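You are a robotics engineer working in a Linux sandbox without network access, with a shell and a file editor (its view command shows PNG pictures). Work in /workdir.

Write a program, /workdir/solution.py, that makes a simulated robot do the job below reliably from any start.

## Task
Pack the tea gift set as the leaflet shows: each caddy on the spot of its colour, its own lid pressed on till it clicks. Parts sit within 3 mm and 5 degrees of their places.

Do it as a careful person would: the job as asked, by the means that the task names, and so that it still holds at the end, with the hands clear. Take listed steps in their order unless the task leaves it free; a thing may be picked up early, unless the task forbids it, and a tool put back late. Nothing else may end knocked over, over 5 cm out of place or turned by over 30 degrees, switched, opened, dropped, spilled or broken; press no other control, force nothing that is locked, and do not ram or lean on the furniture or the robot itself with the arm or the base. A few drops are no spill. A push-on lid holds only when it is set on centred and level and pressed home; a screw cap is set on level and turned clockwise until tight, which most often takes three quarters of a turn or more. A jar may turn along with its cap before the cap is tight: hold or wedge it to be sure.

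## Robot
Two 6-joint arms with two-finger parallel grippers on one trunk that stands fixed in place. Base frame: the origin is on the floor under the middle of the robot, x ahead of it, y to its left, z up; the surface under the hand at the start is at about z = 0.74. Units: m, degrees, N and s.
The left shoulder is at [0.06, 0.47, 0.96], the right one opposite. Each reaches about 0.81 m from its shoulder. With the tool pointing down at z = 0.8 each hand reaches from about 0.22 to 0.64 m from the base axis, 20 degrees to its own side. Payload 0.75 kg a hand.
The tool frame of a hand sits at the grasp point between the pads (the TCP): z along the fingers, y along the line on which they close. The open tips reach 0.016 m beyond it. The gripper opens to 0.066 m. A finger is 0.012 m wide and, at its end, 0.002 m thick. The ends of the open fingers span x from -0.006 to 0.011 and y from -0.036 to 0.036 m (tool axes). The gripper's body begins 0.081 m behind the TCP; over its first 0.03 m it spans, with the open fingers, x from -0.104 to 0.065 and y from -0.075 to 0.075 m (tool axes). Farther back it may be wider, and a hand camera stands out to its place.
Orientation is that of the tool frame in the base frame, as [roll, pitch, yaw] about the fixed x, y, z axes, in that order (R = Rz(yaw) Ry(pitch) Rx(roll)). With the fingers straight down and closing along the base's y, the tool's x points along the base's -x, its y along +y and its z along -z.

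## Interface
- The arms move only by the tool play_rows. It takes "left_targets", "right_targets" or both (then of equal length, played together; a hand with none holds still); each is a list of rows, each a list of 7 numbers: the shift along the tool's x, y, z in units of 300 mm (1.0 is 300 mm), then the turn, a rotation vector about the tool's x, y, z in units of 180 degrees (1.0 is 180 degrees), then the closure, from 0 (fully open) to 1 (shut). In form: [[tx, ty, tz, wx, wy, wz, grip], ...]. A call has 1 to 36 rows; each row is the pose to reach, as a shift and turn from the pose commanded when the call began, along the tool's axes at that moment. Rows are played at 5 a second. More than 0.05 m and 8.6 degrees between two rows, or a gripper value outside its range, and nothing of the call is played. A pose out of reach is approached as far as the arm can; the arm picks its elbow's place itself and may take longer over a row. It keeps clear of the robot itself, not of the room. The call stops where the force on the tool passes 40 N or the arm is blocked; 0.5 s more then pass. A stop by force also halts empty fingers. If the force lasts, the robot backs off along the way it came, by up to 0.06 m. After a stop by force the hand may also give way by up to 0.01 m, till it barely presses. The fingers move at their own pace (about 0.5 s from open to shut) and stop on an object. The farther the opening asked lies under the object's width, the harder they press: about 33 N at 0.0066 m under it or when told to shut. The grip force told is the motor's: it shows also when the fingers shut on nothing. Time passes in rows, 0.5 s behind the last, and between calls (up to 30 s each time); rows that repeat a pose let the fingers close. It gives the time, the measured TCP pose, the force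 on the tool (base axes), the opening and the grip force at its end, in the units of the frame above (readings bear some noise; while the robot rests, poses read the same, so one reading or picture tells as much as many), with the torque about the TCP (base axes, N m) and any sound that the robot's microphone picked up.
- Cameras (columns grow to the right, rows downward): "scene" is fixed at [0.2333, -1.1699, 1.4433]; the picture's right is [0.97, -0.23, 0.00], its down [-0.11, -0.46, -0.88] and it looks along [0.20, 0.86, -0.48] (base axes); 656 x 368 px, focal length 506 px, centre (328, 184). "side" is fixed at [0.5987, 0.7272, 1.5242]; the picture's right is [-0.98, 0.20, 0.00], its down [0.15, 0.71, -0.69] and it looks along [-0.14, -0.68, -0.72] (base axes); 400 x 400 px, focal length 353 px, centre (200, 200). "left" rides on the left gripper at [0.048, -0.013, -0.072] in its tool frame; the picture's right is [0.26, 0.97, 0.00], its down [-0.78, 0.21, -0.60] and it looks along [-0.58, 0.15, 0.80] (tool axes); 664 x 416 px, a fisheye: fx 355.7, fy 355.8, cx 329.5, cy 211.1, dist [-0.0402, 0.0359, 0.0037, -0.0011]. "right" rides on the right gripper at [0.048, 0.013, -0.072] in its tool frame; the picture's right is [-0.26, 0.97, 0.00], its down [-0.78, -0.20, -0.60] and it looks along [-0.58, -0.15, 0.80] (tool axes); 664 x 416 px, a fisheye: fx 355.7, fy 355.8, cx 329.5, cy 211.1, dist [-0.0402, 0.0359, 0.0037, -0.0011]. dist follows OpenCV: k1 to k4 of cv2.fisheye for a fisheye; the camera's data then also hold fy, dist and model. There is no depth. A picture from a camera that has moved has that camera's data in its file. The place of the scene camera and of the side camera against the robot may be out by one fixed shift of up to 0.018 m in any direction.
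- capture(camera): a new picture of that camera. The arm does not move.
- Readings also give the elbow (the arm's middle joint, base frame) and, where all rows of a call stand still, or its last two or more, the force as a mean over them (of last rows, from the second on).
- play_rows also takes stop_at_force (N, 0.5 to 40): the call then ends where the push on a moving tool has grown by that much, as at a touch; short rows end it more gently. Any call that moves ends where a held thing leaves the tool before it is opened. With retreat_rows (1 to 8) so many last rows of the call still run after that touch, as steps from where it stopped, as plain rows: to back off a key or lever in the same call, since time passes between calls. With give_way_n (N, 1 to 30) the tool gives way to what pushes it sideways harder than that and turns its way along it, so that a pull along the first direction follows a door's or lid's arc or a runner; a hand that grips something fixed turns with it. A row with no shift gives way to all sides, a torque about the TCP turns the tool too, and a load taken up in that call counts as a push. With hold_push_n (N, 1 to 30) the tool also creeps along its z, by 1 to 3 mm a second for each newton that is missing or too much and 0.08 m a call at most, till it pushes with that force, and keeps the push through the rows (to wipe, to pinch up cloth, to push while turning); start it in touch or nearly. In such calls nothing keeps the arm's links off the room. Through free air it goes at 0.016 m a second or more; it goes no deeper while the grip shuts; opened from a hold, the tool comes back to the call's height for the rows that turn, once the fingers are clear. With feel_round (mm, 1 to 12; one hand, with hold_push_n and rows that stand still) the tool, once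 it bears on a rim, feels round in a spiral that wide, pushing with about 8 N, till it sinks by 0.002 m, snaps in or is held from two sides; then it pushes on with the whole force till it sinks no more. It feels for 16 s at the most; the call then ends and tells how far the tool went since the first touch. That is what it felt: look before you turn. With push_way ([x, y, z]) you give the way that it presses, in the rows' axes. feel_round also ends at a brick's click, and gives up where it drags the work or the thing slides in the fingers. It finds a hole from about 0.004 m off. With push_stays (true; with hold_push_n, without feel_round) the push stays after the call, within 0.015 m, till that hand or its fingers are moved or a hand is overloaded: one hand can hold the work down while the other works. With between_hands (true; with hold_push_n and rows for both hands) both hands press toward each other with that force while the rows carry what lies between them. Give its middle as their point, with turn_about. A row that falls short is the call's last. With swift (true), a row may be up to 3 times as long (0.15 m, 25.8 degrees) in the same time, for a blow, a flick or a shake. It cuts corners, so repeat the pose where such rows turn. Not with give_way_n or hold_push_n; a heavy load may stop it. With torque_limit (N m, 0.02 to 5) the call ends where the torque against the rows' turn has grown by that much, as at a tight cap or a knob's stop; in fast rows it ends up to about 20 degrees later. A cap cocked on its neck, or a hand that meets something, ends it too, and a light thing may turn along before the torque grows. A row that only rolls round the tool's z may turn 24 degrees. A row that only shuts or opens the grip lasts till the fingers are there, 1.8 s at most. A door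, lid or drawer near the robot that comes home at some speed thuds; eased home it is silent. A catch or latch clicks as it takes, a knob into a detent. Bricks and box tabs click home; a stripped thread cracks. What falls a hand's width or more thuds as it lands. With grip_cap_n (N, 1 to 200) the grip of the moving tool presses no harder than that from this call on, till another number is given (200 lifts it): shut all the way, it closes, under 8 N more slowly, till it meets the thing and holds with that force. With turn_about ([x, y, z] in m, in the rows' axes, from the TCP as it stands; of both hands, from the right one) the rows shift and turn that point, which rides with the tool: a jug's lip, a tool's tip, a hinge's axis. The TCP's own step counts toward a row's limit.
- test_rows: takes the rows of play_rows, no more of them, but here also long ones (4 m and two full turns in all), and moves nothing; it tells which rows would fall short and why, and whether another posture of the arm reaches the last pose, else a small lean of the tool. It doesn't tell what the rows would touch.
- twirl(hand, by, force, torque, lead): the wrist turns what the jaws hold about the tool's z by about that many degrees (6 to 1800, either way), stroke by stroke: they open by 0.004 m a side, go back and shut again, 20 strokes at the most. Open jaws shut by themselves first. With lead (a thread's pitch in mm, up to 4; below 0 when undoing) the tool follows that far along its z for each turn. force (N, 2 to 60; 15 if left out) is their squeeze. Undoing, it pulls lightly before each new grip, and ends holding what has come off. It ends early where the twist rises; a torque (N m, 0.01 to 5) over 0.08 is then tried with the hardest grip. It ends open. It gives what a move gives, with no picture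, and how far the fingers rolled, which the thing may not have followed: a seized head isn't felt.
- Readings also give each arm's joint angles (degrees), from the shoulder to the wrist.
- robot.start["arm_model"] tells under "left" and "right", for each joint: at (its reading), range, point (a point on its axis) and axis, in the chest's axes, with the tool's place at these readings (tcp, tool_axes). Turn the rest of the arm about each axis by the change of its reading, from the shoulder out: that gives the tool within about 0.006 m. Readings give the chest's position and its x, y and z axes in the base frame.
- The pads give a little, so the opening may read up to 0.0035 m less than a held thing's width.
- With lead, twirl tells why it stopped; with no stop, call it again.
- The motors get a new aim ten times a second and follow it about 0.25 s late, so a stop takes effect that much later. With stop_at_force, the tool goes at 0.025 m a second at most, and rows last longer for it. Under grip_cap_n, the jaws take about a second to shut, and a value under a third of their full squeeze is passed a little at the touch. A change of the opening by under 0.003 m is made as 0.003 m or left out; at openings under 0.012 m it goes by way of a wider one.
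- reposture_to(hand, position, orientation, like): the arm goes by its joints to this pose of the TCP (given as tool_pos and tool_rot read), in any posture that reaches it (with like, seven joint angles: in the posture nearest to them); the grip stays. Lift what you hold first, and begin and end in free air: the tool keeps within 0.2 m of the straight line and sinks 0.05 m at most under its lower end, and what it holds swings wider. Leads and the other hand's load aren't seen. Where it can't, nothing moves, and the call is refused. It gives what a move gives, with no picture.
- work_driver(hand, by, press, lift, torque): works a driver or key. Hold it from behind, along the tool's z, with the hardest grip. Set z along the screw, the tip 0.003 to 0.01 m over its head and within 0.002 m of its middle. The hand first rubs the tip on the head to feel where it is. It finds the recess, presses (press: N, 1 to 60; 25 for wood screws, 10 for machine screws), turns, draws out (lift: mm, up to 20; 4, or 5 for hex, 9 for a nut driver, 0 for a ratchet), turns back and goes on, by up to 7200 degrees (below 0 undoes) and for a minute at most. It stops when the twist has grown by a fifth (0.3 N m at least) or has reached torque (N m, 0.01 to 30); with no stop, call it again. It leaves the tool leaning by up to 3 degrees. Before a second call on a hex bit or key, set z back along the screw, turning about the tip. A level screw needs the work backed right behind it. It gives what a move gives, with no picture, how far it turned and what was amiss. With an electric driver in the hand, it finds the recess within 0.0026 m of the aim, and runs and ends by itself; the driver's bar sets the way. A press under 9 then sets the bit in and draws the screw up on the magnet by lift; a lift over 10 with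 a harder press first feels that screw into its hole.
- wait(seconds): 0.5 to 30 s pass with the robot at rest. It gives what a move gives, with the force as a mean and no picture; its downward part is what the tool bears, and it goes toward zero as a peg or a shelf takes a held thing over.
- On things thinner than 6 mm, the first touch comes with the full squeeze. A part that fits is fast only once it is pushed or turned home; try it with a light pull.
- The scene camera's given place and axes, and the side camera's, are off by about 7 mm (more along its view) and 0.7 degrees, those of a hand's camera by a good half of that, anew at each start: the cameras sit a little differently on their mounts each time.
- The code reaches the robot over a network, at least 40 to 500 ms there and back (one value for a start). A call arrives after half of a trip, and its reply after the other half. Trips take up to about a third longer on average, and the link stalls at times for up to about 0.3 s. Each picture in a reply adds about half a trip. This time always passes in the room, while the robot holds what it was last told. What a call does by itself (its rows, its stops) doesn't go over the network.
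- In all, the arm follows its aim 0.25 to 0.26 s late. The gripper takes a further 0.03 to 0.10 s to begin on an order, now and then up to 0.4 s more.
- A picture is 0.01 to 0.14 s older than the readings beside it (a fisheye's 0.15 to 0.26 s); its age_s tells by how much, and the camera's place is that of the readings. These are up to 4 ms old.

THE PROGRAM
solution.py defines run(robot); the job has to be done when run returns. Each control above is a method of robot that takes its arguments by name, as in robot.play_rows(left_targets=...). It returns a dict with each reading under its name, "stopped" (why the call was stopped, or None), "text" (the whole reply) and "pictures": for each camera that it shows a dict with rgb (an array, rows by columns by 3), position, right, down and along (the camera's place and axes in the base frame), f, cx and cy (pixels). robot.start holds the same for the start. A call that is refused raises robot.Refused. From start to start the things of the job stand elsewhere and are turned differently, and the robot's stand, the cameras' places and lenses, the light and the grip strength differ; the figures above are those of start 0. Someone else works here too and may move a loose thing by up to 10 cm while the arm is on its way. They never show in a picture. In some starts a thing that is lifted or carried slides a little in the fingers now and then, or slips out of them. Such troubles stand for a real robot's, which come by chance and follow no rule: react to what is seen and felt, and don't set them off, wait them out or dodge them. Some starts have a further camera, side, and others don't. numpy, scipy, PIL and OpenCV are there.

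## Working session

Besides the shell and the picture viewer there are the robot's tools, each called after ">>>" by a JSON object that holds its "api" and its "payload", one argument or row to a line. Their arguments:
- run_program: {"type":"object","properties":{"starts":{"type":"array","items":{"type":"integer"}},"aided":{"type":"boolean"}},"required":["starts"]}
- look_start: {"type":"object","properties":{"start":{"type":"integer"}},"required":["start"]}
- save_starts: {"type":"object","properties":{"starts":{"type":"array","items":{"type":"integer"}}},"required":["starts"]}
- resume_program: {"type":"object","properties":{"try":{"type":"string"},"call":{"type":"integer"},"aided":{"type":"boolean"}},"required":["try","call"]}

Start 0 reads:
time: 0.0
left_tool_pos: [0.3204, 0.1483, 1.0329]
left_tool_rot: [179.3, -0.5, 179.8]
left_ft_force: [0.1, -0.1, -0.4]
left_moment: [-0.03, -0.04, -0.02]
left_width: 0.066
left_finger_force: 0.0
left_joint angles: [51.0, 11.3, 0.0, 80.6, 0.0, 89.0, 50.8]
left_elbow: [0.1339, 0.3789, 1.242]
right_tool_pos: [0.3347, -0.1097, 0.9887]
right_tool_rot: [-179.3, -0.5, -179.8]
right_ft_force: [-1.2, -0.1, 0.0]
right_moment: [0.03, 0.01, 0.01]
right_width: 0.066
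right_finger_force: 0.0
right_joint angles: [52.7, 19.9, 0.0, 76.5, 0.0, 84.5, 52.4]
right_elbow: [0.1561, -0.344, 1.2223]
chest position: [-0.0001, 0.0001, 0.96]
chest axes: [[1.0, 0.0, 0.0], [0.0, 1.0, 0.0], [0.0, 0.0, 1.0]]
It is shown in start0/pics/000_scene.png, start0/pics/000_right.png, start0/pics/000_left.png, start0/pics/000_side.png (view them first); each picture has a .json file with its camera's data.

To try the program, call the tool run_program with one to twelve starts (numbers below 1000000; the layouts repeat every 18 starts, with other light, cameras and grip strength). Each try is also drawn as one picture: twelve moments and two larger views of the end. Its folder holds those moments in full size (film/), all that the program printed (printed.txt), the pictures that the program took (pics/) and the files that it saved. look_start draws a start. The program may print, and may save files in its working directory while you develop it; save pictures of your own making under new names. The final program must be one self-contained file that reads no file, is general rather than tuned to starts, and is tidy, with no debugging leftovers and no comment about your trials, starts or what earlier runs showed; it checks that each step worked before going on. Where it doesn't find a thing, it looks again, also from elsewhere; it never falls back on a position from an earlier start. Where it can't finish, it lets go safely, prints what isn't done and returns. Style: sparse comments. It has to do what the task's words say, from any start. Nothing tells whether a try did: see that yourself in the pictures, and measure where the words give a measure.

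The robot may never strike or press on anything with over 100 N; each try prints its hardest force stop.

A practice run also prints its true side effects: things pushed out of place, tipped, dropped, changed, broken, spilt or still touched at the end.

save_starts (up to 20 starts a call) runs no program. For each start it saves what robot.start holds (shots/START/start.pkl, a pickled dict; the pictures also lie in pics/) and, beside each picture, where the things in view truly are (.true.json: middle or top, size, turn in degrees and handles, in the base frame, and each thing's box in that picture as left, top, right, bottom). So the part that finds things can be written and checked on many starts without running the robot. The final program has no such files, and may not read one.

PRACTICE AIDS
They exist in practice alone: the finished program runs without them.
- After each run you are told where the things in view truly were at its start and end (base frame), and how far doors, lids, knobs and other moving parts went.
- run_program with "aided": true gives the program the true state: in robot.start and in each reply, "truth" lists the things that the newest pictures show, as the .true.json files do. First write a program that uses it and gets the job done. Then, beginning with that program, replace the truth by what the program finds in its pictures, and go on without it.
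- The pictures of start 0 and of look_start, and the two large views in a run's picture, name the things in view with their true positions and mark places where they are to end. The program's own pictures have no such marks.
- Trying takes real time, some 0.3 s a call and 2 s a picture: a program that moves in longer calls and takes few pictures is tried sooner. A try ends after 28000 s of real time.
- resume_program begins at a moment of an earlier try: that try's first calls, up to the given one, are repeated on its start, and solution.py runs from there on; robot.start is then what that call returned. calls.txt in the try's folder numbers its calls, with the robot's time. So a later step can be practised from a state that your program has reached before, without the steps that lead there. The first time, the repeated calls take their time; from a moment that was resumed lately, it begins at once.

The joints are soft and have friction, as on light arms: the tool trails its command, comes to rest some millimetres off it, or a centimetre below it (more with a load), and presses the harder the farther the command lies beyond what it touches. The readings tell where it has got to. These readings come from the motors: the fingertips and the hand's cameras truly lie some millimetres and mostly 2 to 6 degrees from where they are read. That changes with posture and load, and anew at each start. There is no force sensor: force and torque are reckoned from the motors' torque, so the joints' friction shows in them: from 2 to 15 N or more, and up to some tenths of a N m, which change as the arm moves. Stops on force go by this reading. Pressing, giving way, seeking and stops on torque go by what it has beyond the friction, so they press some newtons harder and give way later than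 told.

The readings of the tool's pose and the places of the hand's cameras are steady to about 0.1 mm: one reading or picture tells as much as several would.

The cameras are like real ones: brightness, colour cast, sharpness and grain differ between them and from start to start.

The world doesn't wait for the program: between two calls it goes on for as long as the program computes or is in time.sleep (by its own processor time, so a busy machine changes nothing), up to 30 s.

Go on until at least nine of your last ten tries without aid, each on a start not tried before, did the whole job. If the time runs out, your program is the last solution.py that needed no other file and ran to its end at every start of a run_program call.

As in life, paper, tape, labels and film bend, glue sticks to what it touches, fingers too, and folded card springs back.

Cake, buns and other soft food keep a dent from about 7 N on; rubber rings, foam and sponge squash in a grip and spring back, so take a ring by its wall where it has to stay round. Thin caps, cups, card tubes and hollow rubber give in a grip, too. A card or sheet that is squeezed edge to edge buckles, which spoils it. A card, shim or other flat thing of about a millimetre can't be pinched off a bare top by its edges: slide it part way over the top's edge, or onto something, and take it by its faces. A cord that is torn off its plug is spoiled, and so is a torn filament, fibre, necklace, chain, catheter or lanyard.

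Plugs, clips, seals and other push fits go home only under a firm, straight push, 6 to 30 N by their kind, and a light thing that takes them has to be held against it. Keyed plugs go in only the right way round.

```bash
cd /workdir; ls -laR . | head -50; cat start0/pics/*.json; nproc; free -g; python3 -V
```

```text
.:
total 16
drwxr-xr-x  4 agent agent 4096 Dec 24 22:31 .
drwxr-xr-x 22 root  root  4096 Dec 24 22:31 ..
drwxr-xr-x  2 agent agent 4096 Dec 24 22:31 pics
drwxr-xr-x  3 agent agent 4096 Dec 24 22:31 start0

./pics:
total 8
drwxr-xr-x 2 agent agent 4096 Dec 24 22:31 .
drwxr-xr-x 4 agent agent 4096 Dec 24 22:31 ..

./start0:
total 12
drwxr-xr-x 3 agent agent 4096 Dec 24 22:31 .
drwxr-xr-x 4 agent agent 4096 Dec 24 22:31 ..
drwxr-xr-x 2 agent agent 4096 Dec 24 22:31 pics

./start0/pics:
total 1412
drwxr-xr-x 2 agent agent   4096 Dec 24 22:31 .
drwxr-xr-x 3 agent agent   4096 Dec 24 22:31 ..
-rw-r--r-- 1 agent agent    275 Jan  1  1970 000_left.json
-rw-r--r-- 1 agent agent 386111 Jan  1  1970 000_left.png
-rw-r--r-- 1 agent agent    276 Jan  1  1970 000_right.json
-rw-r--r-- 1 agent agent 409754 Jan  1  1970 000_right.png
-rw-r--r-- 1 agent agent    198 Jan  1  1970 000_scene.json
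-rw-r--r-- 1 agent agent 383300 Jan  1  1970 000_scene.png
-rw-r--r-- 1 agent agent    196 Jan  1  1970 000_side.json
-rw-r--r-- 1 agent agent 231956 Jan  1  1970 000_side.png
{"position": [0.2727, 0.1353, 1.1044], "right": [-0.2529, 0.9674, 0.0149], "down": [0.7816, 0.1952, 0.5925], "along": [0.5702, 0.1615, -0.8055], "f": 355.7, "cx": 329.5, "cy": 211.1, "fy": 355.8, "dist": [-0.0402, 0.0359, 0.0037, -0.0011], "model": "fisheye", "age_s": 0.155}{"position": [0.2868, -0.0956, 1.0601], "right": [0.2524, 0.9675, -0.0146], "down": [0.7819, -0.1951, 0.5921], "along": [0.57, -0.1609, -0.8057], "f": 355.7, "cx": 329.5, "cy": 211.1, "fy": 355.8, "dist": [-0.0402, 0.0359, 0.0037, -0.0011], "model": "fisheye", "age_s": 0.192}{"position": [0.2333, -1.1699, 1.4433], "right": [0.9742, -0.2255, 0.0], "down": [-0.1074, -0.464, -0.8793], "along": [0.1983, 0.8566, -0.4763], "f": 505.5, "cx": 328.0, "cy": 184.0, "age_s": 0.044}{"position": [0.5987, 0.7272, 1.5242], "right": [-0.9788, 0.2049, 0.0], "down": [0.148, 0.7069, -0.6917], "along": [-0.1417, -0.677, -0.7222], "f": 352.8, "cx": 200.0, "cy": 200.0, "age_s": 0.045}2
               total        used        free      shared  buff/cache   available
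Mem:               3           0           3           0           0           3
Swap:              0           0           0
Python 3.13.15
```

View /workdir/start0/pics/000_scene.png

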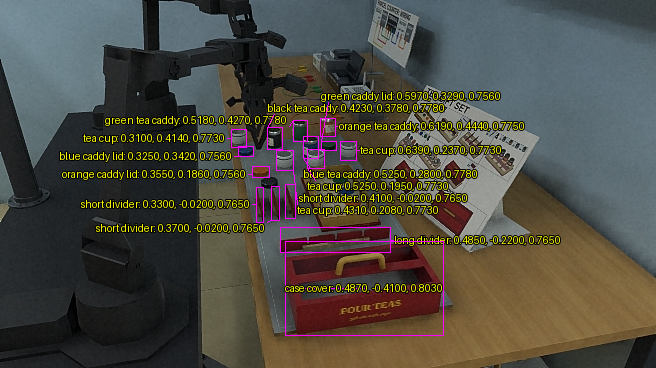

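View /workdir/start0/pics/000_right.png

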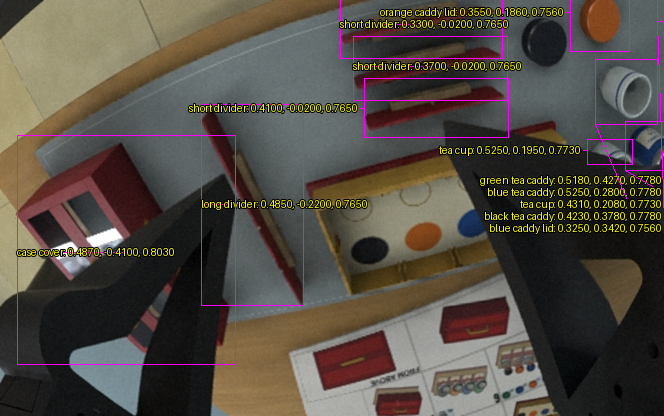

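View /workdir/start0/pics/000_left.png

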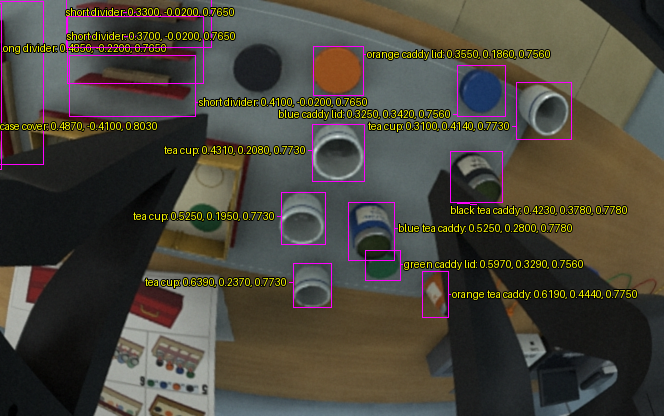

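View /workdir/start0/pics/000_side.png

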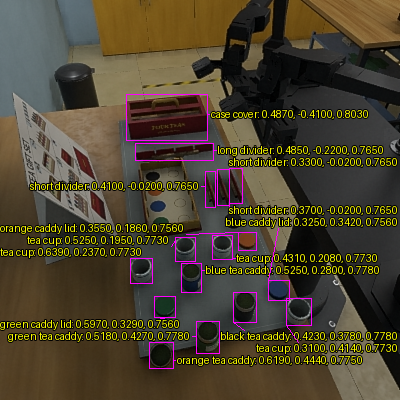

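>>> {"api": "save_starts", "payload": {
  "starts": [0,1,2,3,4,5,6,7,8,9,10,11,12,13,14,15,16,17]
}}

```text
shots/0: start.pkl, pics/000_scene.true.json, pics/000_right.true.json, pics/000_left.true.json, pics/000_side.true.json
shots/1: start.pkl, pics/000_scene.true.json, pics/000_right.true.json, pics/000_left.true.json, pics/000_side.true.json
shots/2: start.pkl, pics/000_scene.true.json, pics/000_right.true.json, pics/000_left.true.json, pics/000_side.true.json
shots/3: start.pkl, pics/000_scene.true.json, pics/000_right.true.json, pics/000_left.true.json, pics/000_side.true.json
shots/4: start.pkl, pics/000_scene.true.json, pics/000_right.true.json, pics/000_left.true.json, pics/000_side.true.json
shots/5: start.pkl, pics/000_scene.true.json, pics/000_right.true.json, pics/000_left.true.json, pics/000_side.true.json
shots/6: start.pkl, pics/000_scene.true.json, pics/000_right.true.json, pics/000_left.true.json, pics/000_side.true.json
shots/7: start.pkl, pics/000_scene.true.json, pics/000_right.true.json, pics/000_left.true.json, pics/000_side.true.json
shots/8: start.pkl, pics/000_scene.true.json, pics/000_right.true.json, pics/000_left.true.json, pics/000_side.true.json
shots/9: start.pkl, pics/000_scene.true.json, pics/000_right.true.json, pics/000_left.true.json, pics/000_side.true.json
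shots/10: start.pkl, pics/000_scene.true.json, pics/000_right.true.json, pics/000_left.true.json, pics/000_side.true.json
shots/11: start.pkl, pics/000_scene.true.json, pics/000_right.true.json, pics/000_left.true.json, pics/000_side.true.json
shots/12: start.pkl, pics/000_scene.true.json, pics/000_right.true.json, pics/000_left.true.json, pics/000_side.true.json
shots/13: start.pkl, pics/000_scene.true.json, pics/000_right.true.json, pics/000_left.true.json, pics/000_side.true.json
shots/14: start.pkl, pics/000_scene.true.json, pics/000_right.true.json, pics/000_left.true.json, pics/000_side.true.json
shots/15: start.pkl, pics/000_scene.true.json, pics/000_right.true.json, pics/000_left.true.json, pics/000_side.true.json
shots/16: start.pkl, pics/000_scene.true.json, pics/000_right.true.json, pics/000_left.true.json, pics/000_side.true.json
shots/17: start.pkl, pics/000_scene.true.json, pics/000_right.true.json, pics/000_left.true.json, pics/000_side.true.json
```

```bash
cd /workdir; ls -R shots/0; cat shots/0/pics/000_scene.true.json; echo; python3 -c "
import pickle
d=pickle.load(open('shots/0/start.pkl','rb'))
for k,v in d.items():
    if k=='pictures':
        for c,p in v.items(): print(c,{a:(b if a!='rgb' else b.shape) for a,b in p.items()})
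    else: print(k,':',v)
"; pip list 2>/dev/null
```

```text
shots/0:
pics
start.pkl

shots/0/pics:
000_left.json
000_left.png
000_left.true.json
000_right.json
000_right.png
000_right.true.json
000_scene.json
000_scene.png
000_scene.true.json
000_side.json
000_side.png
000_side.true.json
{"time_s": 0.0, "things": [{"name": "long divider", "centre": [0.485, -0.22, 0.765], "size": [0.263, 0.003, 0.032], "yaw": 0.0, "tilt": 0, "foot_top_z": [0.749, 0.781], "box": [280, 227, 390, 252]}, {"name": "short divider", "centre": [0.33, -0.02, 0.765], "size": [0.13, 0.003, 0.032], "yaw": -90.0, "tilt": 0, "foot_top_z": [0.749, 0.781], "box": [256, 187, 263, 222]}, {"name": "short divider", "centre": [0.37, -0.02, 0.765], "size": [0.13, 0.003, 0.032], "yaw": -90.0, "tilt": 0, "foot_top_z": [0.749, 0.781], "box": [271, 186, 279, 220]}, {"name": "short divider", "centre": [0.41, -0.02, 0.765], "size": [0.13, 0.003, 0.032], "yaw": -90.0, "tilt": 0, "foot_top_z": [0.749, 0.781], "box": [285, 184, 295, 218]}, {"name": "green tea caddy", "centre": [0.518, 0.427, 0.778], "size": [0.048, 0.048, 0.058], "yaw": -141.0, "tilt": 0, "foot_top_z": [0.749, 0.807], "box": [293, 120, 307, 141]}, {"name": "tea cup", "centre": [0.639, 0.237, 0.773], "size": [0.05, 0.05, 0.047], "yaw": 40.0, "tilt": 0, "foot_top_z": [0.749, 0.796], "box": [340, 141, 356, 160]}, {"name": "blue tea caddy", "centre": [0.525, 0.28, 0.778], "size": [0.048, 0.048, 0.058], "yaw": -90.0, "tilt": 0, "foot_top_z": [0.749, 0.807], "box": [303, 136, 318, 158]}, {"name": "tea cup", "centre": [0.525, 0.195, 0.773], "size": [0.05, 0.05, 0.047], "yaw": -90.0, "tilt": 0, "foot_top_z": [0.749, 0.796], "box": [307, 149, 324, 168]}, {"name": "orange tea caddy", "centre": [0.619, 0.444, 0.775], "size": [0.048, 0.048, 0.058], "yaw": 30.0,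 "tilt": 19, "foot_top_z": [0.737, 0.813], "box": [320, 118, 335, 136]}, {"name": "tea cup", "centre": [0.431, 0.208, 0.773], "size": [0.05, 0.05, 0.047], "yaw": 61.0, "tilt": 0, "foot_top_z": [0.749, 0.796], "box": [276, 150, 293, 170]}, {"name": "black tea caddy", "centre": [0.423, 0.378, 0.778], "size": [0.048, 0.048, 0.058], "yaw": -74.0, "tilt": 0, "foot_top_z": [0.749, 0.807], "box": [267, 127, 282, 149]}, {"name": "tea cup", "centre": [0.31, 0.414, 0.773], "size": [0.05, 0.05, 0.047], "yaw": 24.0, "tilt": 0, "foot_top_z": [0.749, 0.796], "box": [231, 129, 246, 147]}, {"name": "case cover", "centre": [0.487, -0.41, 0.803], "size": [0.28, 0.148, 0.108], "yaw": -1.0, "tilt": 0, "foot_top_z": [0.749, 0.857], "box": [285, 241, 443, 335]}, {"name": "green caddy lid", "centre": [0.597, 0.329, 0.756], "size": [0.048, 0.048, 0.014], "yaw": 73.0, "tilt": 0, "foot_top_z": [0.749, 0.763], "box": [321, 141, 336, 150]}, {"name": "blue caddy lid", "centre": [0.325, 0.342, 0.756], "size": [0.048, 0.048, 0.014], "yaw": -86.0, "tilt": 0, "foot_top_z": [0.749, 0.763], "box": [238, 146, 253, 156]}, {"name": "orange caddy lid", "centre": [0.355, 0.186, 0.756], "size": [0.048, 0.048, 0.014], "yaw": -81.0, "tilt": 0, "foot_top_z": [0.749, 0.763], "box": [252, 166, 269, 177]}]}
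stopped : None
text : time: 0.0
left_tool_pos: [0.3204, 0.1483, 1.0329]
left_tool_rot: [179.3, -0.5, 179.8]
left_ft_force: [0.1, -0.1, -0.4]
left_moment: [-0.03, -0.04, -0.02]
left_width: 0.066
left_finger_force: 0.0
left_joint angles: [51.0, 11.3, 0.0, 80.6, 0.0, 89.0, 50.8]
left_elbow: [0.1339, 0.3789, 1.242]
right_tool_pos: [0.3347, -0.1097, 0.9887]
right_tool_rot: [-179.3, -0.5, -179.8]
right_ft_force: [-1.2, -0.1, 0.0]
right_moment: [0.03, 0.01, 0.01]
right_width: 0.066
right_finger_force: 0.0
right_joint angles: [52.7, 19.9, 0.0, 76.5, 0.0, 84.5, 52.4]
right_elbow: [0.1561, -0.344, 1.2223]
chest position: [-0.0001, 0.0001, 0.96]
chest axes: [[1.0, 0.0, 0.0], [0.0, 1.0, 0.0], [0.0, 0.0, 1.0]]
time : 0.0
left_tool_pos : [0.3204, 0.1483, 1.0329]
left_tool_rot : [179.3, -0.5, 179.8]
left_ft_force : [0.1, -0.1, -0.4]
left_moment : [-0.03, -0.04, -0.02]
left_width : 0.066
left_finger_force : 0.0
left_joint angles : [51.0, 11.3, 0.0, 80.6, 0.0, 89.0, 50.8]
left_elbow : [0.1339, 0.3789, 1.242]
right_tool_pos : [0.3347, -0.1097, 0.9887]
right_tool_rot : [-179.3, -0.5, -179.8]
right_ft_force : [-1.2, -0.1, 0.0]
right_moment : [0.03, 0.01, 0.01]
right_width : 0.066
right_finger_force : 0.0
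right_joint angles : [52.7, 19.9, 0.0, 76.5, 0.0, 84.5, 52.4]
right_elbow : [0.1561, -0.344, 1.2223]
chest position : [-0.0001, 0.0001, 0.96]
chest axes : [[1.0, 0.0, 0.0], [0.0, 1.0, 0.0], [0.0, 0.0, 1.0]]
scene {'position': array([ 0.2333, -1.1699,  1.4433]), 'right': array([ 0.9742, -0.2255,  0.    ]), 'down': array([-0.1074, -0.464 , -0.8793]), 'along': array([ 0.1983,  0.8566, -0.4763]), 'f': 505.5, 'cx': 328.0, 'cy': 184.0, 'age_s': 0.044, 'rgb': (368, 656, 3)}
right {'position': array([ 0.2868, -0.0956,  1.0601]), 'right': array([ 0.2524,  0.9675, -0.0146]), 'down': array([ 0.7819, -0.1951,  0.5921]), 'along': array([ 0.57  , -0.1609, -0.8057]), 'f': 355.7, 'cx': 329.5, 'cy': 211.1, 'fy': 355.8, 'dist': array([-0.0402,  0.0359,  0.0037, -0.0011]), 'model': 'fisheye', 'age_s': 0.192, 'rgb': (416, 664, 3)}
left {'position': array([0.2727, 0.1353, 1.1044]), 'right': array([-0.2529,  0.9674,  0.0149]), 'down': array([0.7816, 0.1952, 0.5925]), 'along': array([ 0.5702,  0.1615, -0.8055]), 'f': 355.7, 'cx': 329.5, 'cy': 211.1, 'fy': 355.8, 'dist': array([-0.0402,  0.0359,  0.0037, -0.0011]), 'model': 'fisheye', 'age_s': 0.155, 'rgb': (416, 664, 3)}
side {'position': array([0.5987, 0.7272, 1.5242]), 'right': array([-0.9788,  0.2049,  0.    ]), 'down': array([ 0.148 ,  0.7069, -0.6917]), 'along': array([-0.1417, -0.677 , -0.7222]), 'f': 352.8, 'cx': 200.0, 'cy': 200.0, 'age_s': 0.045, 'rgb': (400, 400, 3)}
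arm_model : {'left': {'at': [51.01, 11.31, 0.01, 80.59, -0.03, 89.01, 50.8], 'range': [[-175.0, 175.0], [-104.0, 70.0], [0.0, 0.0], [2.0, 178.0], [-175.0, 175.0], [-105.0, 126.0], [-175.0, 175.0]], 'point': [[0.06, 0.47, -0.0481], [0.06, 0.47, 0.0], [0.06, 0.47, 0.0], [0.1338, 0.3789, 0.2825], [0.2595, 0.2235, 0.2759], [0.3224, 0.1458, 0.2725], [0.3214, 0.1471, 0.1678]], 'axis': [[0.0, 0.0, -1.0], [0.7773, 0.6291, 0.0], [0.0, 0.0, 0.0], [0.7773, 0.6291, 0.0], [-0.6288, 0.7769, 0.0332], [0.7773, 0.6291, 0.0004], [0.0097, -0.0126, 0.9999]], 'slides': [False, False, False, False, False, False, False], 'tcp': [0.3205, 0.1483, 0.0728], 'tool_axes': [[-1.0, 0.0028, 0.0089], [0.003, 0.9999, 0.0126], [-0.0089, 0.0126, -0.9999]]}, 'right': {'at': [52.66, 19.94, 0.0, 76.46, 0.0, 84.54, 52.42], 'range': [[-175.0, 175.0], [-104.0, 70.0], [0.0, 0.0], [2.0, 178.0], [-175.0, 175.0], [-105.0, 126.0], [-175.0, 175.0]], 'point': [[0.06, -0.47, -0.048], [0.06, -0.47, 0.0], [0.06, -0.47, 0.0], [0.156, -0.3441, 0.2617], [0.2765, -0.1861, 0.2394], [0.3368, -0.1071, 0.2283], [0.3358, -0.1085, 0.1235]], 'axis': [[0.0, 0.0, 1.0], [-0.7951, 0.6065, 0.0], [0.0, 0.0, 0.0], [-0.7951, 0.6065, 0.0], [0.6027, 0.7901, -0.1114], [-0.7951, 0.6065, -0.0001], [-0.0099, -0.0131, -0.9999]], 'slides': [False, False, False, False, False, False, False], 'tcp': [0.3349, -0.1097, 0.0286], 'tool_axes': [[-1.0, -0.0035, 0.0092], [-0.0036, 0.9999, -0.0131], [-0.0091, -0.0131, -0.9999]]}}
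```

```bash
cd /workdir; mkdir -p v; python3 -c "
import pickle,cv2,numpy as np
for s in range(18):
    d=pickle.load(open(f'shots/{s}/start.pkl','rb'))
    print(s,list(d['pictures']),d['left_tool_pos'],d['right_tool_pos'],d['chest position'], [ (c,p['rgb'].shape,np.round(p['position'],2).tolist()) for c,p in d['pictures'].items() if c in('scene','side')])
d=pickle.load(open('shots/0/start.pkl','rb'))
for c,p in d['pictures'].items():
    cv2.imwrite(f'v/s0_{c}.png',cv2.resize(p['rgb'][:,:,::-1],None,fx=2.5,fy=2.5,interpolation=cv2.INTER_CUBIC))
"; python3 -c "
import numpy,scipy,cv2,PIL;print(numpy.__version__,scipy.__version__,cv2.__version__,PIL.__version__)"
```

```text
0 ['scene', 'right', 'left', 'side'] [0.3204, 0.1483, 1.0329] [0.3347, -0.1097, 0.9887] [-0.0001, 0.0001, 0.96] [('scene', (368, 656, 3), [0.23, -1.17, 1.44]), ('side', (400, 400, 3), [0.6, 0.73, 1.52])]
1 ['scene', 'right', 'left', 'side'] [0.3235, 0.1414, 0.996] [0.3304, -0.1221, 1.0287] [-0.0001, -0.0001, 0.9601] [('scene', (368, 656, 3), [0.23, -0.98, 1.12]), ('side', (400, 400, 3), [-0.46, 0.59, 2.27])]
2 ['scene', 'right', 'left', 'side'] [0.3471, 0.2322, 1.0851] [0.3439, -0.0715, 0.9613] [-0.0001, -0.0001, 0.9599] [('scene', (368, 656, 3), [0.28, -1.26, 1.21]), ('side', (400, 400, 3), [0.09, -0.74, 1.94])]
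3 ['scene', 'right', 'left', 'side'] [0.3179, 0.1542, 1.0589] [0.2648, -0.1156, 1.0803] [-0.0001, -0.0, 0.9601] [('scene', (368, 656, 3), [0.01, -0.89, 1.29]), ('side', (400, 400, 3), [0.16, 0.86, 1.9])]
4 ['scene', 'right', 'left', 'side'] [0.2639, 0.1182, 1.0845] [0.3291, -0.1271, 1.0483] [0.0, -0.0, 0.9599] [('scene', (368, 656, 3), [0.26, -0.97, 1.27]), ('side', (400, 400, 3), [0.21, 0.76, 1.49])]
5 ['scene', 'right', 'left', 'side'] [0.3335, 0.1167, 1.0501] [0.2724, -0.0963, 1.0813] [0.0001, -0.0001, 0.9599] [('scene', (368, 656, 3), [-0.01, 1.19, 1.21]), ('side', (400, 400, 3), [0.1, -1.03, 1.77])]
6 ['scene', 'right', 'left', 'side'] [0.2796, 0.0699, 1.0461] [0.4185, -0.2664, 1.0278] [-0.0, 0.0001, 0.9601] [('scene', (368, 656, 3), [0.07, 0.76, 1.12]), ('side', (400, 400, 3), [0.07, -0.9, 1.44])]
7 ['scene', 'right', 'left', 'side'] [0.343, 0.0813, 1.0403] [0.3196, -0.1501, 1.0406] [0.0002, 0.0, 0.96] [('scene', (368, 656, 3), [0.18, 0.76, 1.26]), ('side', (400, 400, 3), [-0.16, -1.15, 1.62])]
8 ['scene', 'right', 'left', 'side'] [0.3762, 0.2434, 1.0254] [0.2761, -0.0845, 1.08] [0.0, 0.0, 0.9601] [('scene', (368, 656, 3), [0.15, -0.91, 1.16]), ('side', (400, 400, 3), [0.29, 0.85, 1.43])]
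9 ['scene', 'right', 'left', 'side'] [0.3726, 0.1869, 1.0173] [0.2746, -0.0894, 1.0767] [0.0001, -0.0001, 0.9601] [('scene', (368, 656, 3), [0.35, -1.28, 1.12]), ('side', (400, 400, 3), [0.19, -1.05, 1.66])]
10 ['scene', 'right', 'left', 'side'] [0.3697, 0.1932, 1.0023] [0.3126, -0.1645, 1.0548] [-0.0, 0.0, 0.9599] [('scene', (368, 656, 3), [0.09, 0.84, 1.11]), ('side', (400, 400, 3), [-0.2, -1.0, 2.24])]
11 ['scene', 'right', 'left', 'side'] [0.3464, 0.0637, 0.9612] [0.3094, -0.1704, 1.0523] [0.0, 0.0002, 0.9601] [('scene', (368, 656, 3), [0.05, 0.74, 1.2]), ('side', (400, 400, 3), [0.08, -0.87, 1.48])]
12 ['scene', 'right', 'left', 'side'] [0.3216, 0.1475, 1.0057] [0.3333, -0.1135, 1.0096] [0.0002, -0.0001, 0.96] [('scene', (368, 656, 3), [0.13, 0.87, 1.17]), ('side', (400, 400, 3), [0.97, -0.99, 1.75])]
13 ['scene', 'right', 'left', 'side'] [0.387, 0.218, 0.9896] [0.3357, -0.1065, 1.0148] [-0.0001, 0.0, 0.96] [('scene', (368, 656, 3), [0.12, 1.23, 1.22]), ('side', (400, 400, 3), [-0.52, 0.97, 1.98])]
14 ['scene', 'right', 'left', 'side'] [0.3247, 0.1377, 1.0196] [0.3333, -0.1158, 1.0352] [-0.0001, -0.0, 0.96] [('scene', (368, 656, 3), [0.15, 1.22, 1.38]), ('side', (400, 400, 3), [-0.62, -0.92, 1.95])]
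15 ['scene', 'right', 'left', 'side'] [0.3091, 0.1703, 1.0663] [0.2678, -0.1078, 1.0714] [0.0001, -0.0001, 0.9601] [('scene', (368, 656, 3), [0.05, 0.88, 1.22]), ('side', (400, 400, 3), [-0.63, -0.95, 1.87])]
16 ['scene', 'right', 'left', 'side'] [0.352, 0.2248, 1.0774] [0.2618, -0.1214, 1.0711] [-0.0, 0.0001, 0.9598] [('scene', (368, 656, 3), [0.13, 0.89, 1.13]), ('side', (400, 400, 3), [0.17, -0.75, 1.48])]
17 ['scene', 'right', 'left', 'side'] [0.4415, 0.2961, 0.9874] [0.3381, -0.1009, 1.0382] [-0.0, -0.0002, 0.96] [('scene', (368, 656, 3), [0.15, 0.93, 1.07]), ('side', (400, 400, 3), [0.8, 0.67, 1.62])]
2.3.5 1.16.1 4.12.0 12.3.0
```

View /workdir/v/s0_scene.png

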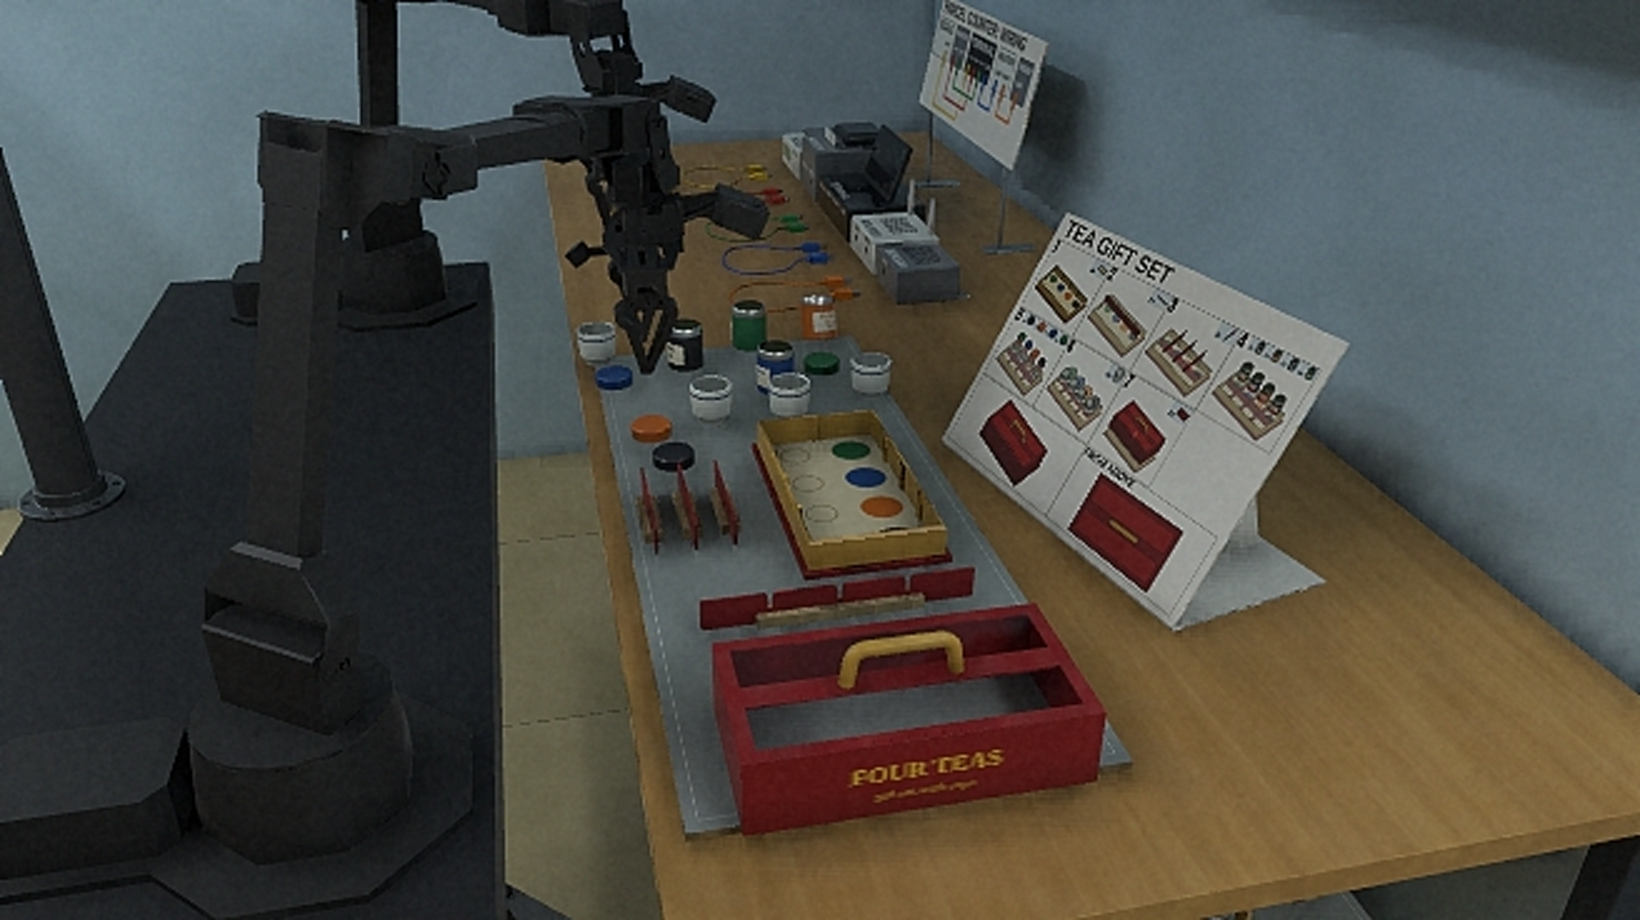

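View /workdir/v/s0_right.png

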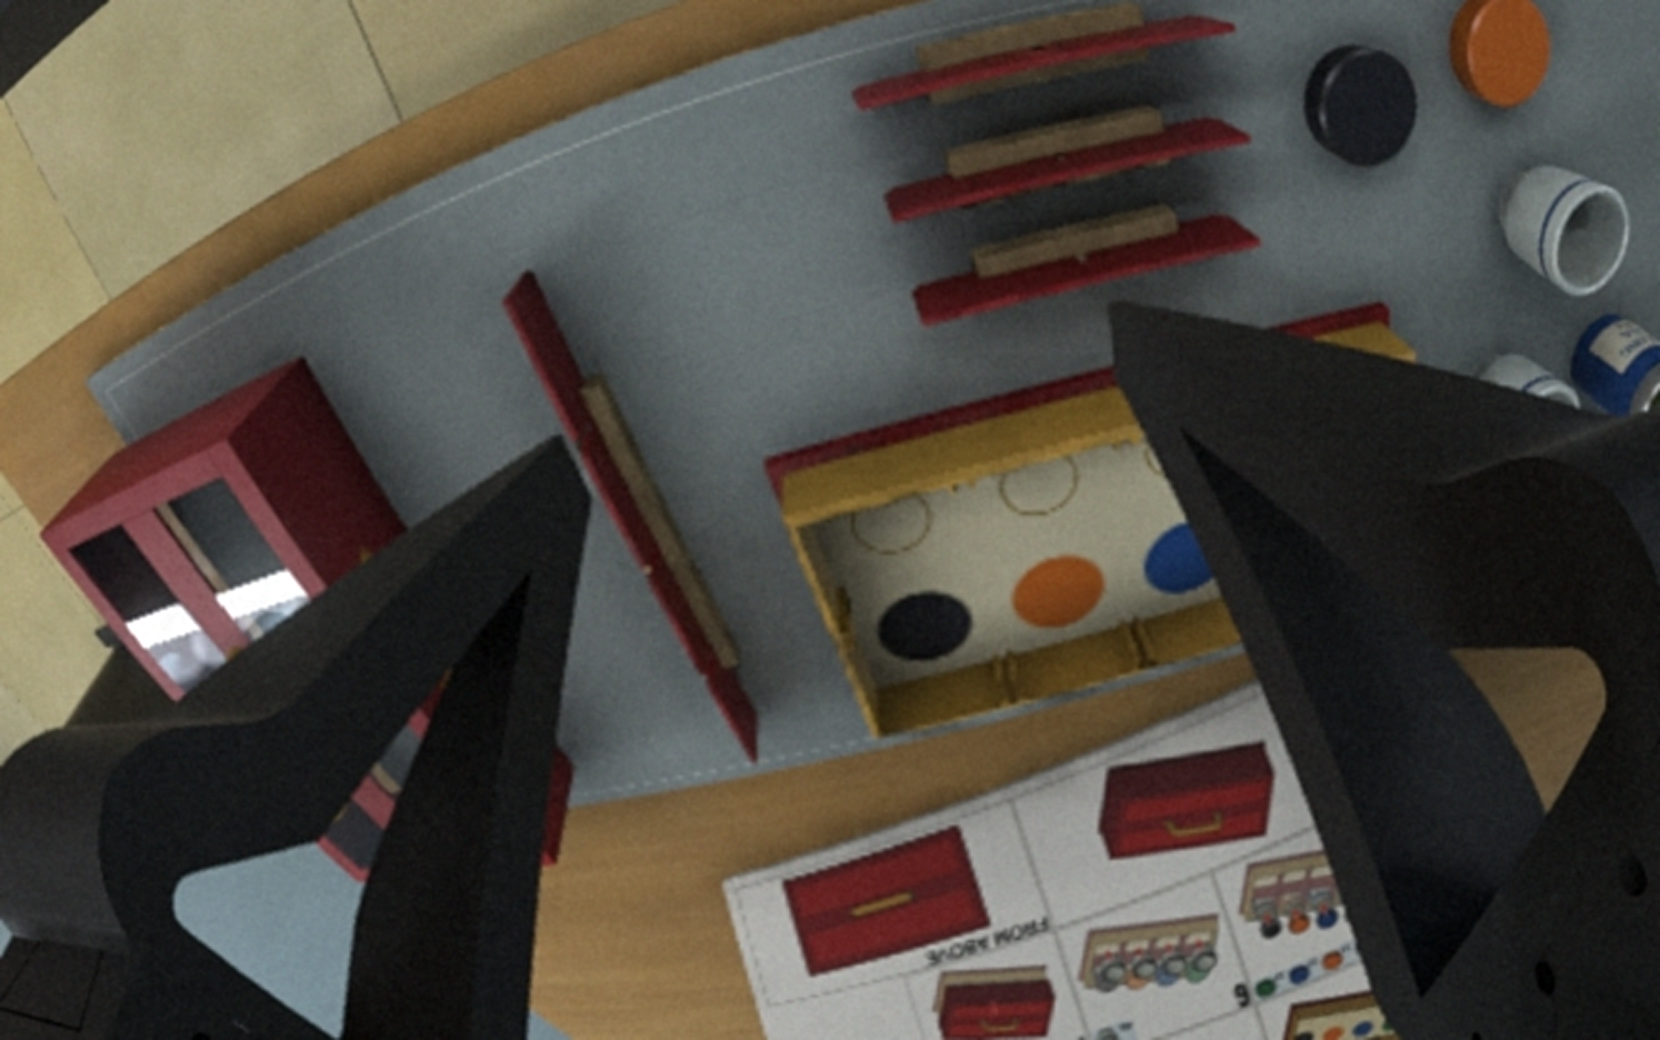

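```bash
cd /workdir; cat > tr.py <<'E'
import json,glob,numpy as np
def truth(s):
    out=[]
    for f in sorted(glob.glob(f'shots/{s}/pics/*.true.json')):
        for t in json.load(open(f))['things']:
            if not any(t['name']==o['name'] and np.allclose(t.get('centre',t.get('top',0)),o.get('centre',o.get('top',0)),atol=.002) for o in out): out.append(t)
    return sorted(out,key=lambda t:t['name'])
if __name__=='__main__':
  import sys
  for s in sys.argv[1:]:
    print('---',s)
    for t in truth(s): print('  ',t['name'],t.get('centre'),t['size'],t.get('yaw'),t.get('tilt'),{k:v for k,v in t.items() if k not in('name','centre','size','yaw','tilt','box','foot_top_z')})
E
python3 tr.py 0 1 2 3
python3 -c "
import pickle,cv2,numpy as np
for g in range(2):
  ims=[]
  for s in range(g*9,g*9+9):
    d=pickle.load(open(f'shots/{s}/start.pkl','rb'))
    im=d['pictures']['scene']['rgb'][:,:,::-1].copy(); cv2.putText(im,str(s),(5,25),0,1,(0,255,255),2); ims.append(im)
  cv2.imwrite(f'v/scenes{g}.png',np.vstack([np.hstack(ims[i*3:i*3+3]) for i in range(3)]))
"
```

```text
--- 0
   black tea caddy [0.423, 0.378, 0.778] [0.048, 0.048, 0.058] -74.0 0 {}
   blue caddy lid [0.325, 0.342, 0.756] [0.048, 0.048, 0.014] -86.0 0 {}
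   blue tea caddy [0.525, 0.28, 0.778] [0.048, 0.048, 0.058] -90.0 0 {}
   case cover [0.487, -0.41, 0.803] [0.28, 0.148, 0.108] -1.0 0 {}
   green caddy lid [0.597, 0.329, 0.756] [0.048, 0.048, 0.014] 73.0 0 {}
   green tea caddy [0.518, 0.427, 0.778] [0.048, 0.048, 0.058] -141.0 0 {}
   long divider [0.485, -0.22, 0.765] [0.263, 0.003, 0.032] 0.0 0 {}
   orange caddy lid [0.355, 0.186, 0.756] [0.048, 0.048, 0.014] -81.0 0 {}
   orange tea caddy [0.619, 0.444, 0.775] [0.048, 0.048, 0.058] 30.0 19 {}
   short divider [0.33, -0.02, 0.765] [0.13, 0.003, 0.032] -90.0 0 {}
   short divider [0.37, -0.02, 0.765] [0.13, 0.003, 0.032] -90.0 0 {}
   short divider [0.41, -0.02, 0.765] [0.13, 0.003, 0.032] -90.0 0 {}
   tea cup [0.639, 0.237, 0.773] [0.05, 0.05, 0.047] 40.0 0 {}
   tea cup [0.525, 0.195, 0.773] [0.05, 0.05, 0.047] -90.0 0 {}
   tea cup [0.431, 0.208, 0.773] [0.05, 0.05, 0.047] 61.0 0 {}
   tea cup [0.31, 0.414, 0.773] [0.05, 0.05, 0.047] 24.0 0 {}
--- 1
   black tea caddy [0.321, 0.222, 0.778] [0.048, 0.048, 0.058] -15.0 0 {}
   blue caddy lid [0.466, 0.4, 0.752] [0.048, 0.048, 0.014] -1.0 12 {}
   blue tea caddy [0.679, 0.299, 0.775] [0.048, 0.048, 0.058] -165.0 19 {}
   case cover [0.518, -0.457, 0.803] [0.28, 0.148, 0.108] 172.0 0 {}
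   green caddy lid [0.534, 0.313, 0.756] [0.048, 0.048, 0.014] -122.0 0 {}
   green tea caddy [0.445, 0.267, 0.778] [0.048, 0.048, 0.058] 146.0 0 {}
   long divider [0.485, -0.27, 0.765] [0.263, 0.003, 0.032] 0.0 0 {}
   orange caddy lid [0.579, 0.395, 0.753] [0.048, 0.048, 0.014] 111.0 14 {}
   orange tea caddy [0.441, 0.151, 0.778] [0.048, 0.048, 0.058] -26.0 0 {}
   short divider [0.33, -0.07, 0.765] [0.13, 0.003, 0.032] -90.0 0 {}
   short divider [0.37, -0.07, 0.765] [0.13, 0.003, 0.032] -90.0 0 {}
   short divider [0.41, -0.07, 0.765] [0.13, 0.003, 0.032] -90.0 0 {}
   tea cup [0.603, 0.164, 0.773] [0.05, 0.05, 0.047] 12.0 0 {}
   tea cup [0.399, 0.438, 0.763] [0.05, 0.05, 0.047] -15.0 87 {}
   tea cup [0.381, 0.043, 0.773] [0.05, 0.05, 0.047] 75.0 0 {}
   tea cup [0.345, -0.186, 0.773] [0.05, 0.05, 0.047] 54.0 0 {}
--- 2
   black tea caddy [0.361, 0.122, 0.778] [0.048, 0.048, 0.058] 43.0 0 {}
   blue caddy lid [0.517, 0.396, 0.756] [0.048, 0.048, 0.014] 52.0 0 {}
   blue tea caddy [0.525, 0.28, 0.778] [0.048, 0.048, 0.058] -90.0 0 {}
   case cover [0.474, -0.38, 0.803] [0.28, 0.148, 0.108] -15.0 0 {}
   green caddy lid [0.643, 0.436, 0.754] [0.048, 0.048, 0.014] 112.0 18 {}
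   green tea caddy [0.605, 0.28, 0.778] [0.048, 0.048, 0.058] -90.0 0 {}
   long divider [0.485, -0.22, 0.765] [0.263, 0.003, 0.032] 0.0 0 {}
   orange caddy lid [0.445, 0.365, 0.756] [0.048, 0.048, 0.014] 90.0 0 {}
   orange tea caddy [0.388, 0.29, 0.778] [0.048, 0.048, 0.058] 0.0 0 {}
   short divider [0.33, -0.02, 0.765] [0.13, 0.003, 0.032] -90.0 0 {}
   short divider [0.37, -0.02, 0.765] [0.13, 0.003, 0.032] -90.0 0 {}
   short divider [0.41, -0.02, 0.765] [0.13, 0.003, 0.032] -90.0 0 {}
   tea cup [0.589, 0.176, 0.773] [0.05, 0.05, 0.047] -80.0 0 {}
   tea cup [0.373, 0.449, 0.764] [0.05, 0.05, 0.047] 15.0 1 {}
   tea cup [0.362, 0.373, 0.773] [0.05, 0.05, 0.047] 165.0 0 {}
   tea cup [0.349, 0.215, 0.773] [0.05, 0.05, 0.047] -141.0 0 {}
--- 3
   black tea caddy [0.574, 0.275, 0.778] [0.048, 0.048, 0.058] -62.0 0 {}
   blue caddy lid [0.442, 0.107, 0.756] [0.048, 0.048, 0.014] -39.0 0 {}
   blue tea caddy [0.605, 0.446, 0.774] [0.048, 0.048, 0.058] -66.0 17 {}
   case cover [0.527, -0.434, 0.803] [0.28, 0.148, 0.108] -74.0 0 {}
   green caddy lid [0.657, 0.262, 0.756] [0.048, 0.048, 0.014] 3.0 0 {}
   green tea caddy [0.692, 0.453, 0.773] [0.048, 0.048, 0.058] -26.0 13 {}
   long divider [0.535, -0.22, 0.765] [0.263, 0.003, 0.032] 0.0 0 {}
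   orange caddy lid [0.468, 0.399, 0.756] [0.048, 0.048, 0.014] 165.0 0 {}
   orange tea caddy [0.491, 0.296, 0.778] [0.048, 0.048, 0.058] 14.0 0 {}
   short divider [0.38, -0.02, 0.765] [0.13, 0.003, 0.032] -90.0 0 {}
   short divider [0.42, -0.02, 0.765] [0.13, 0.003, 0.032] -90.0 0 {}
   short divider [0.46, -0.02, 0.765] [0.13, 0.003, 0.032] -90.0 0 {}
   tea cup [0.764, 0.34, 0.763] [0.05, 0.05, 0.047] -106.0 87 {}
   tea cup [0.642, 0.176, 0.773] [0.05, 0.05, 0.047] 141.0 0 {}
   tea cup [0.36, 0.16, 0.773] [0.05, 0.05, 0.047] -115.0 0 {}
   tea cup [0.377, 0.263, 0.773] [0.05, 0.05, 0.047] 159.0 0 {}
```

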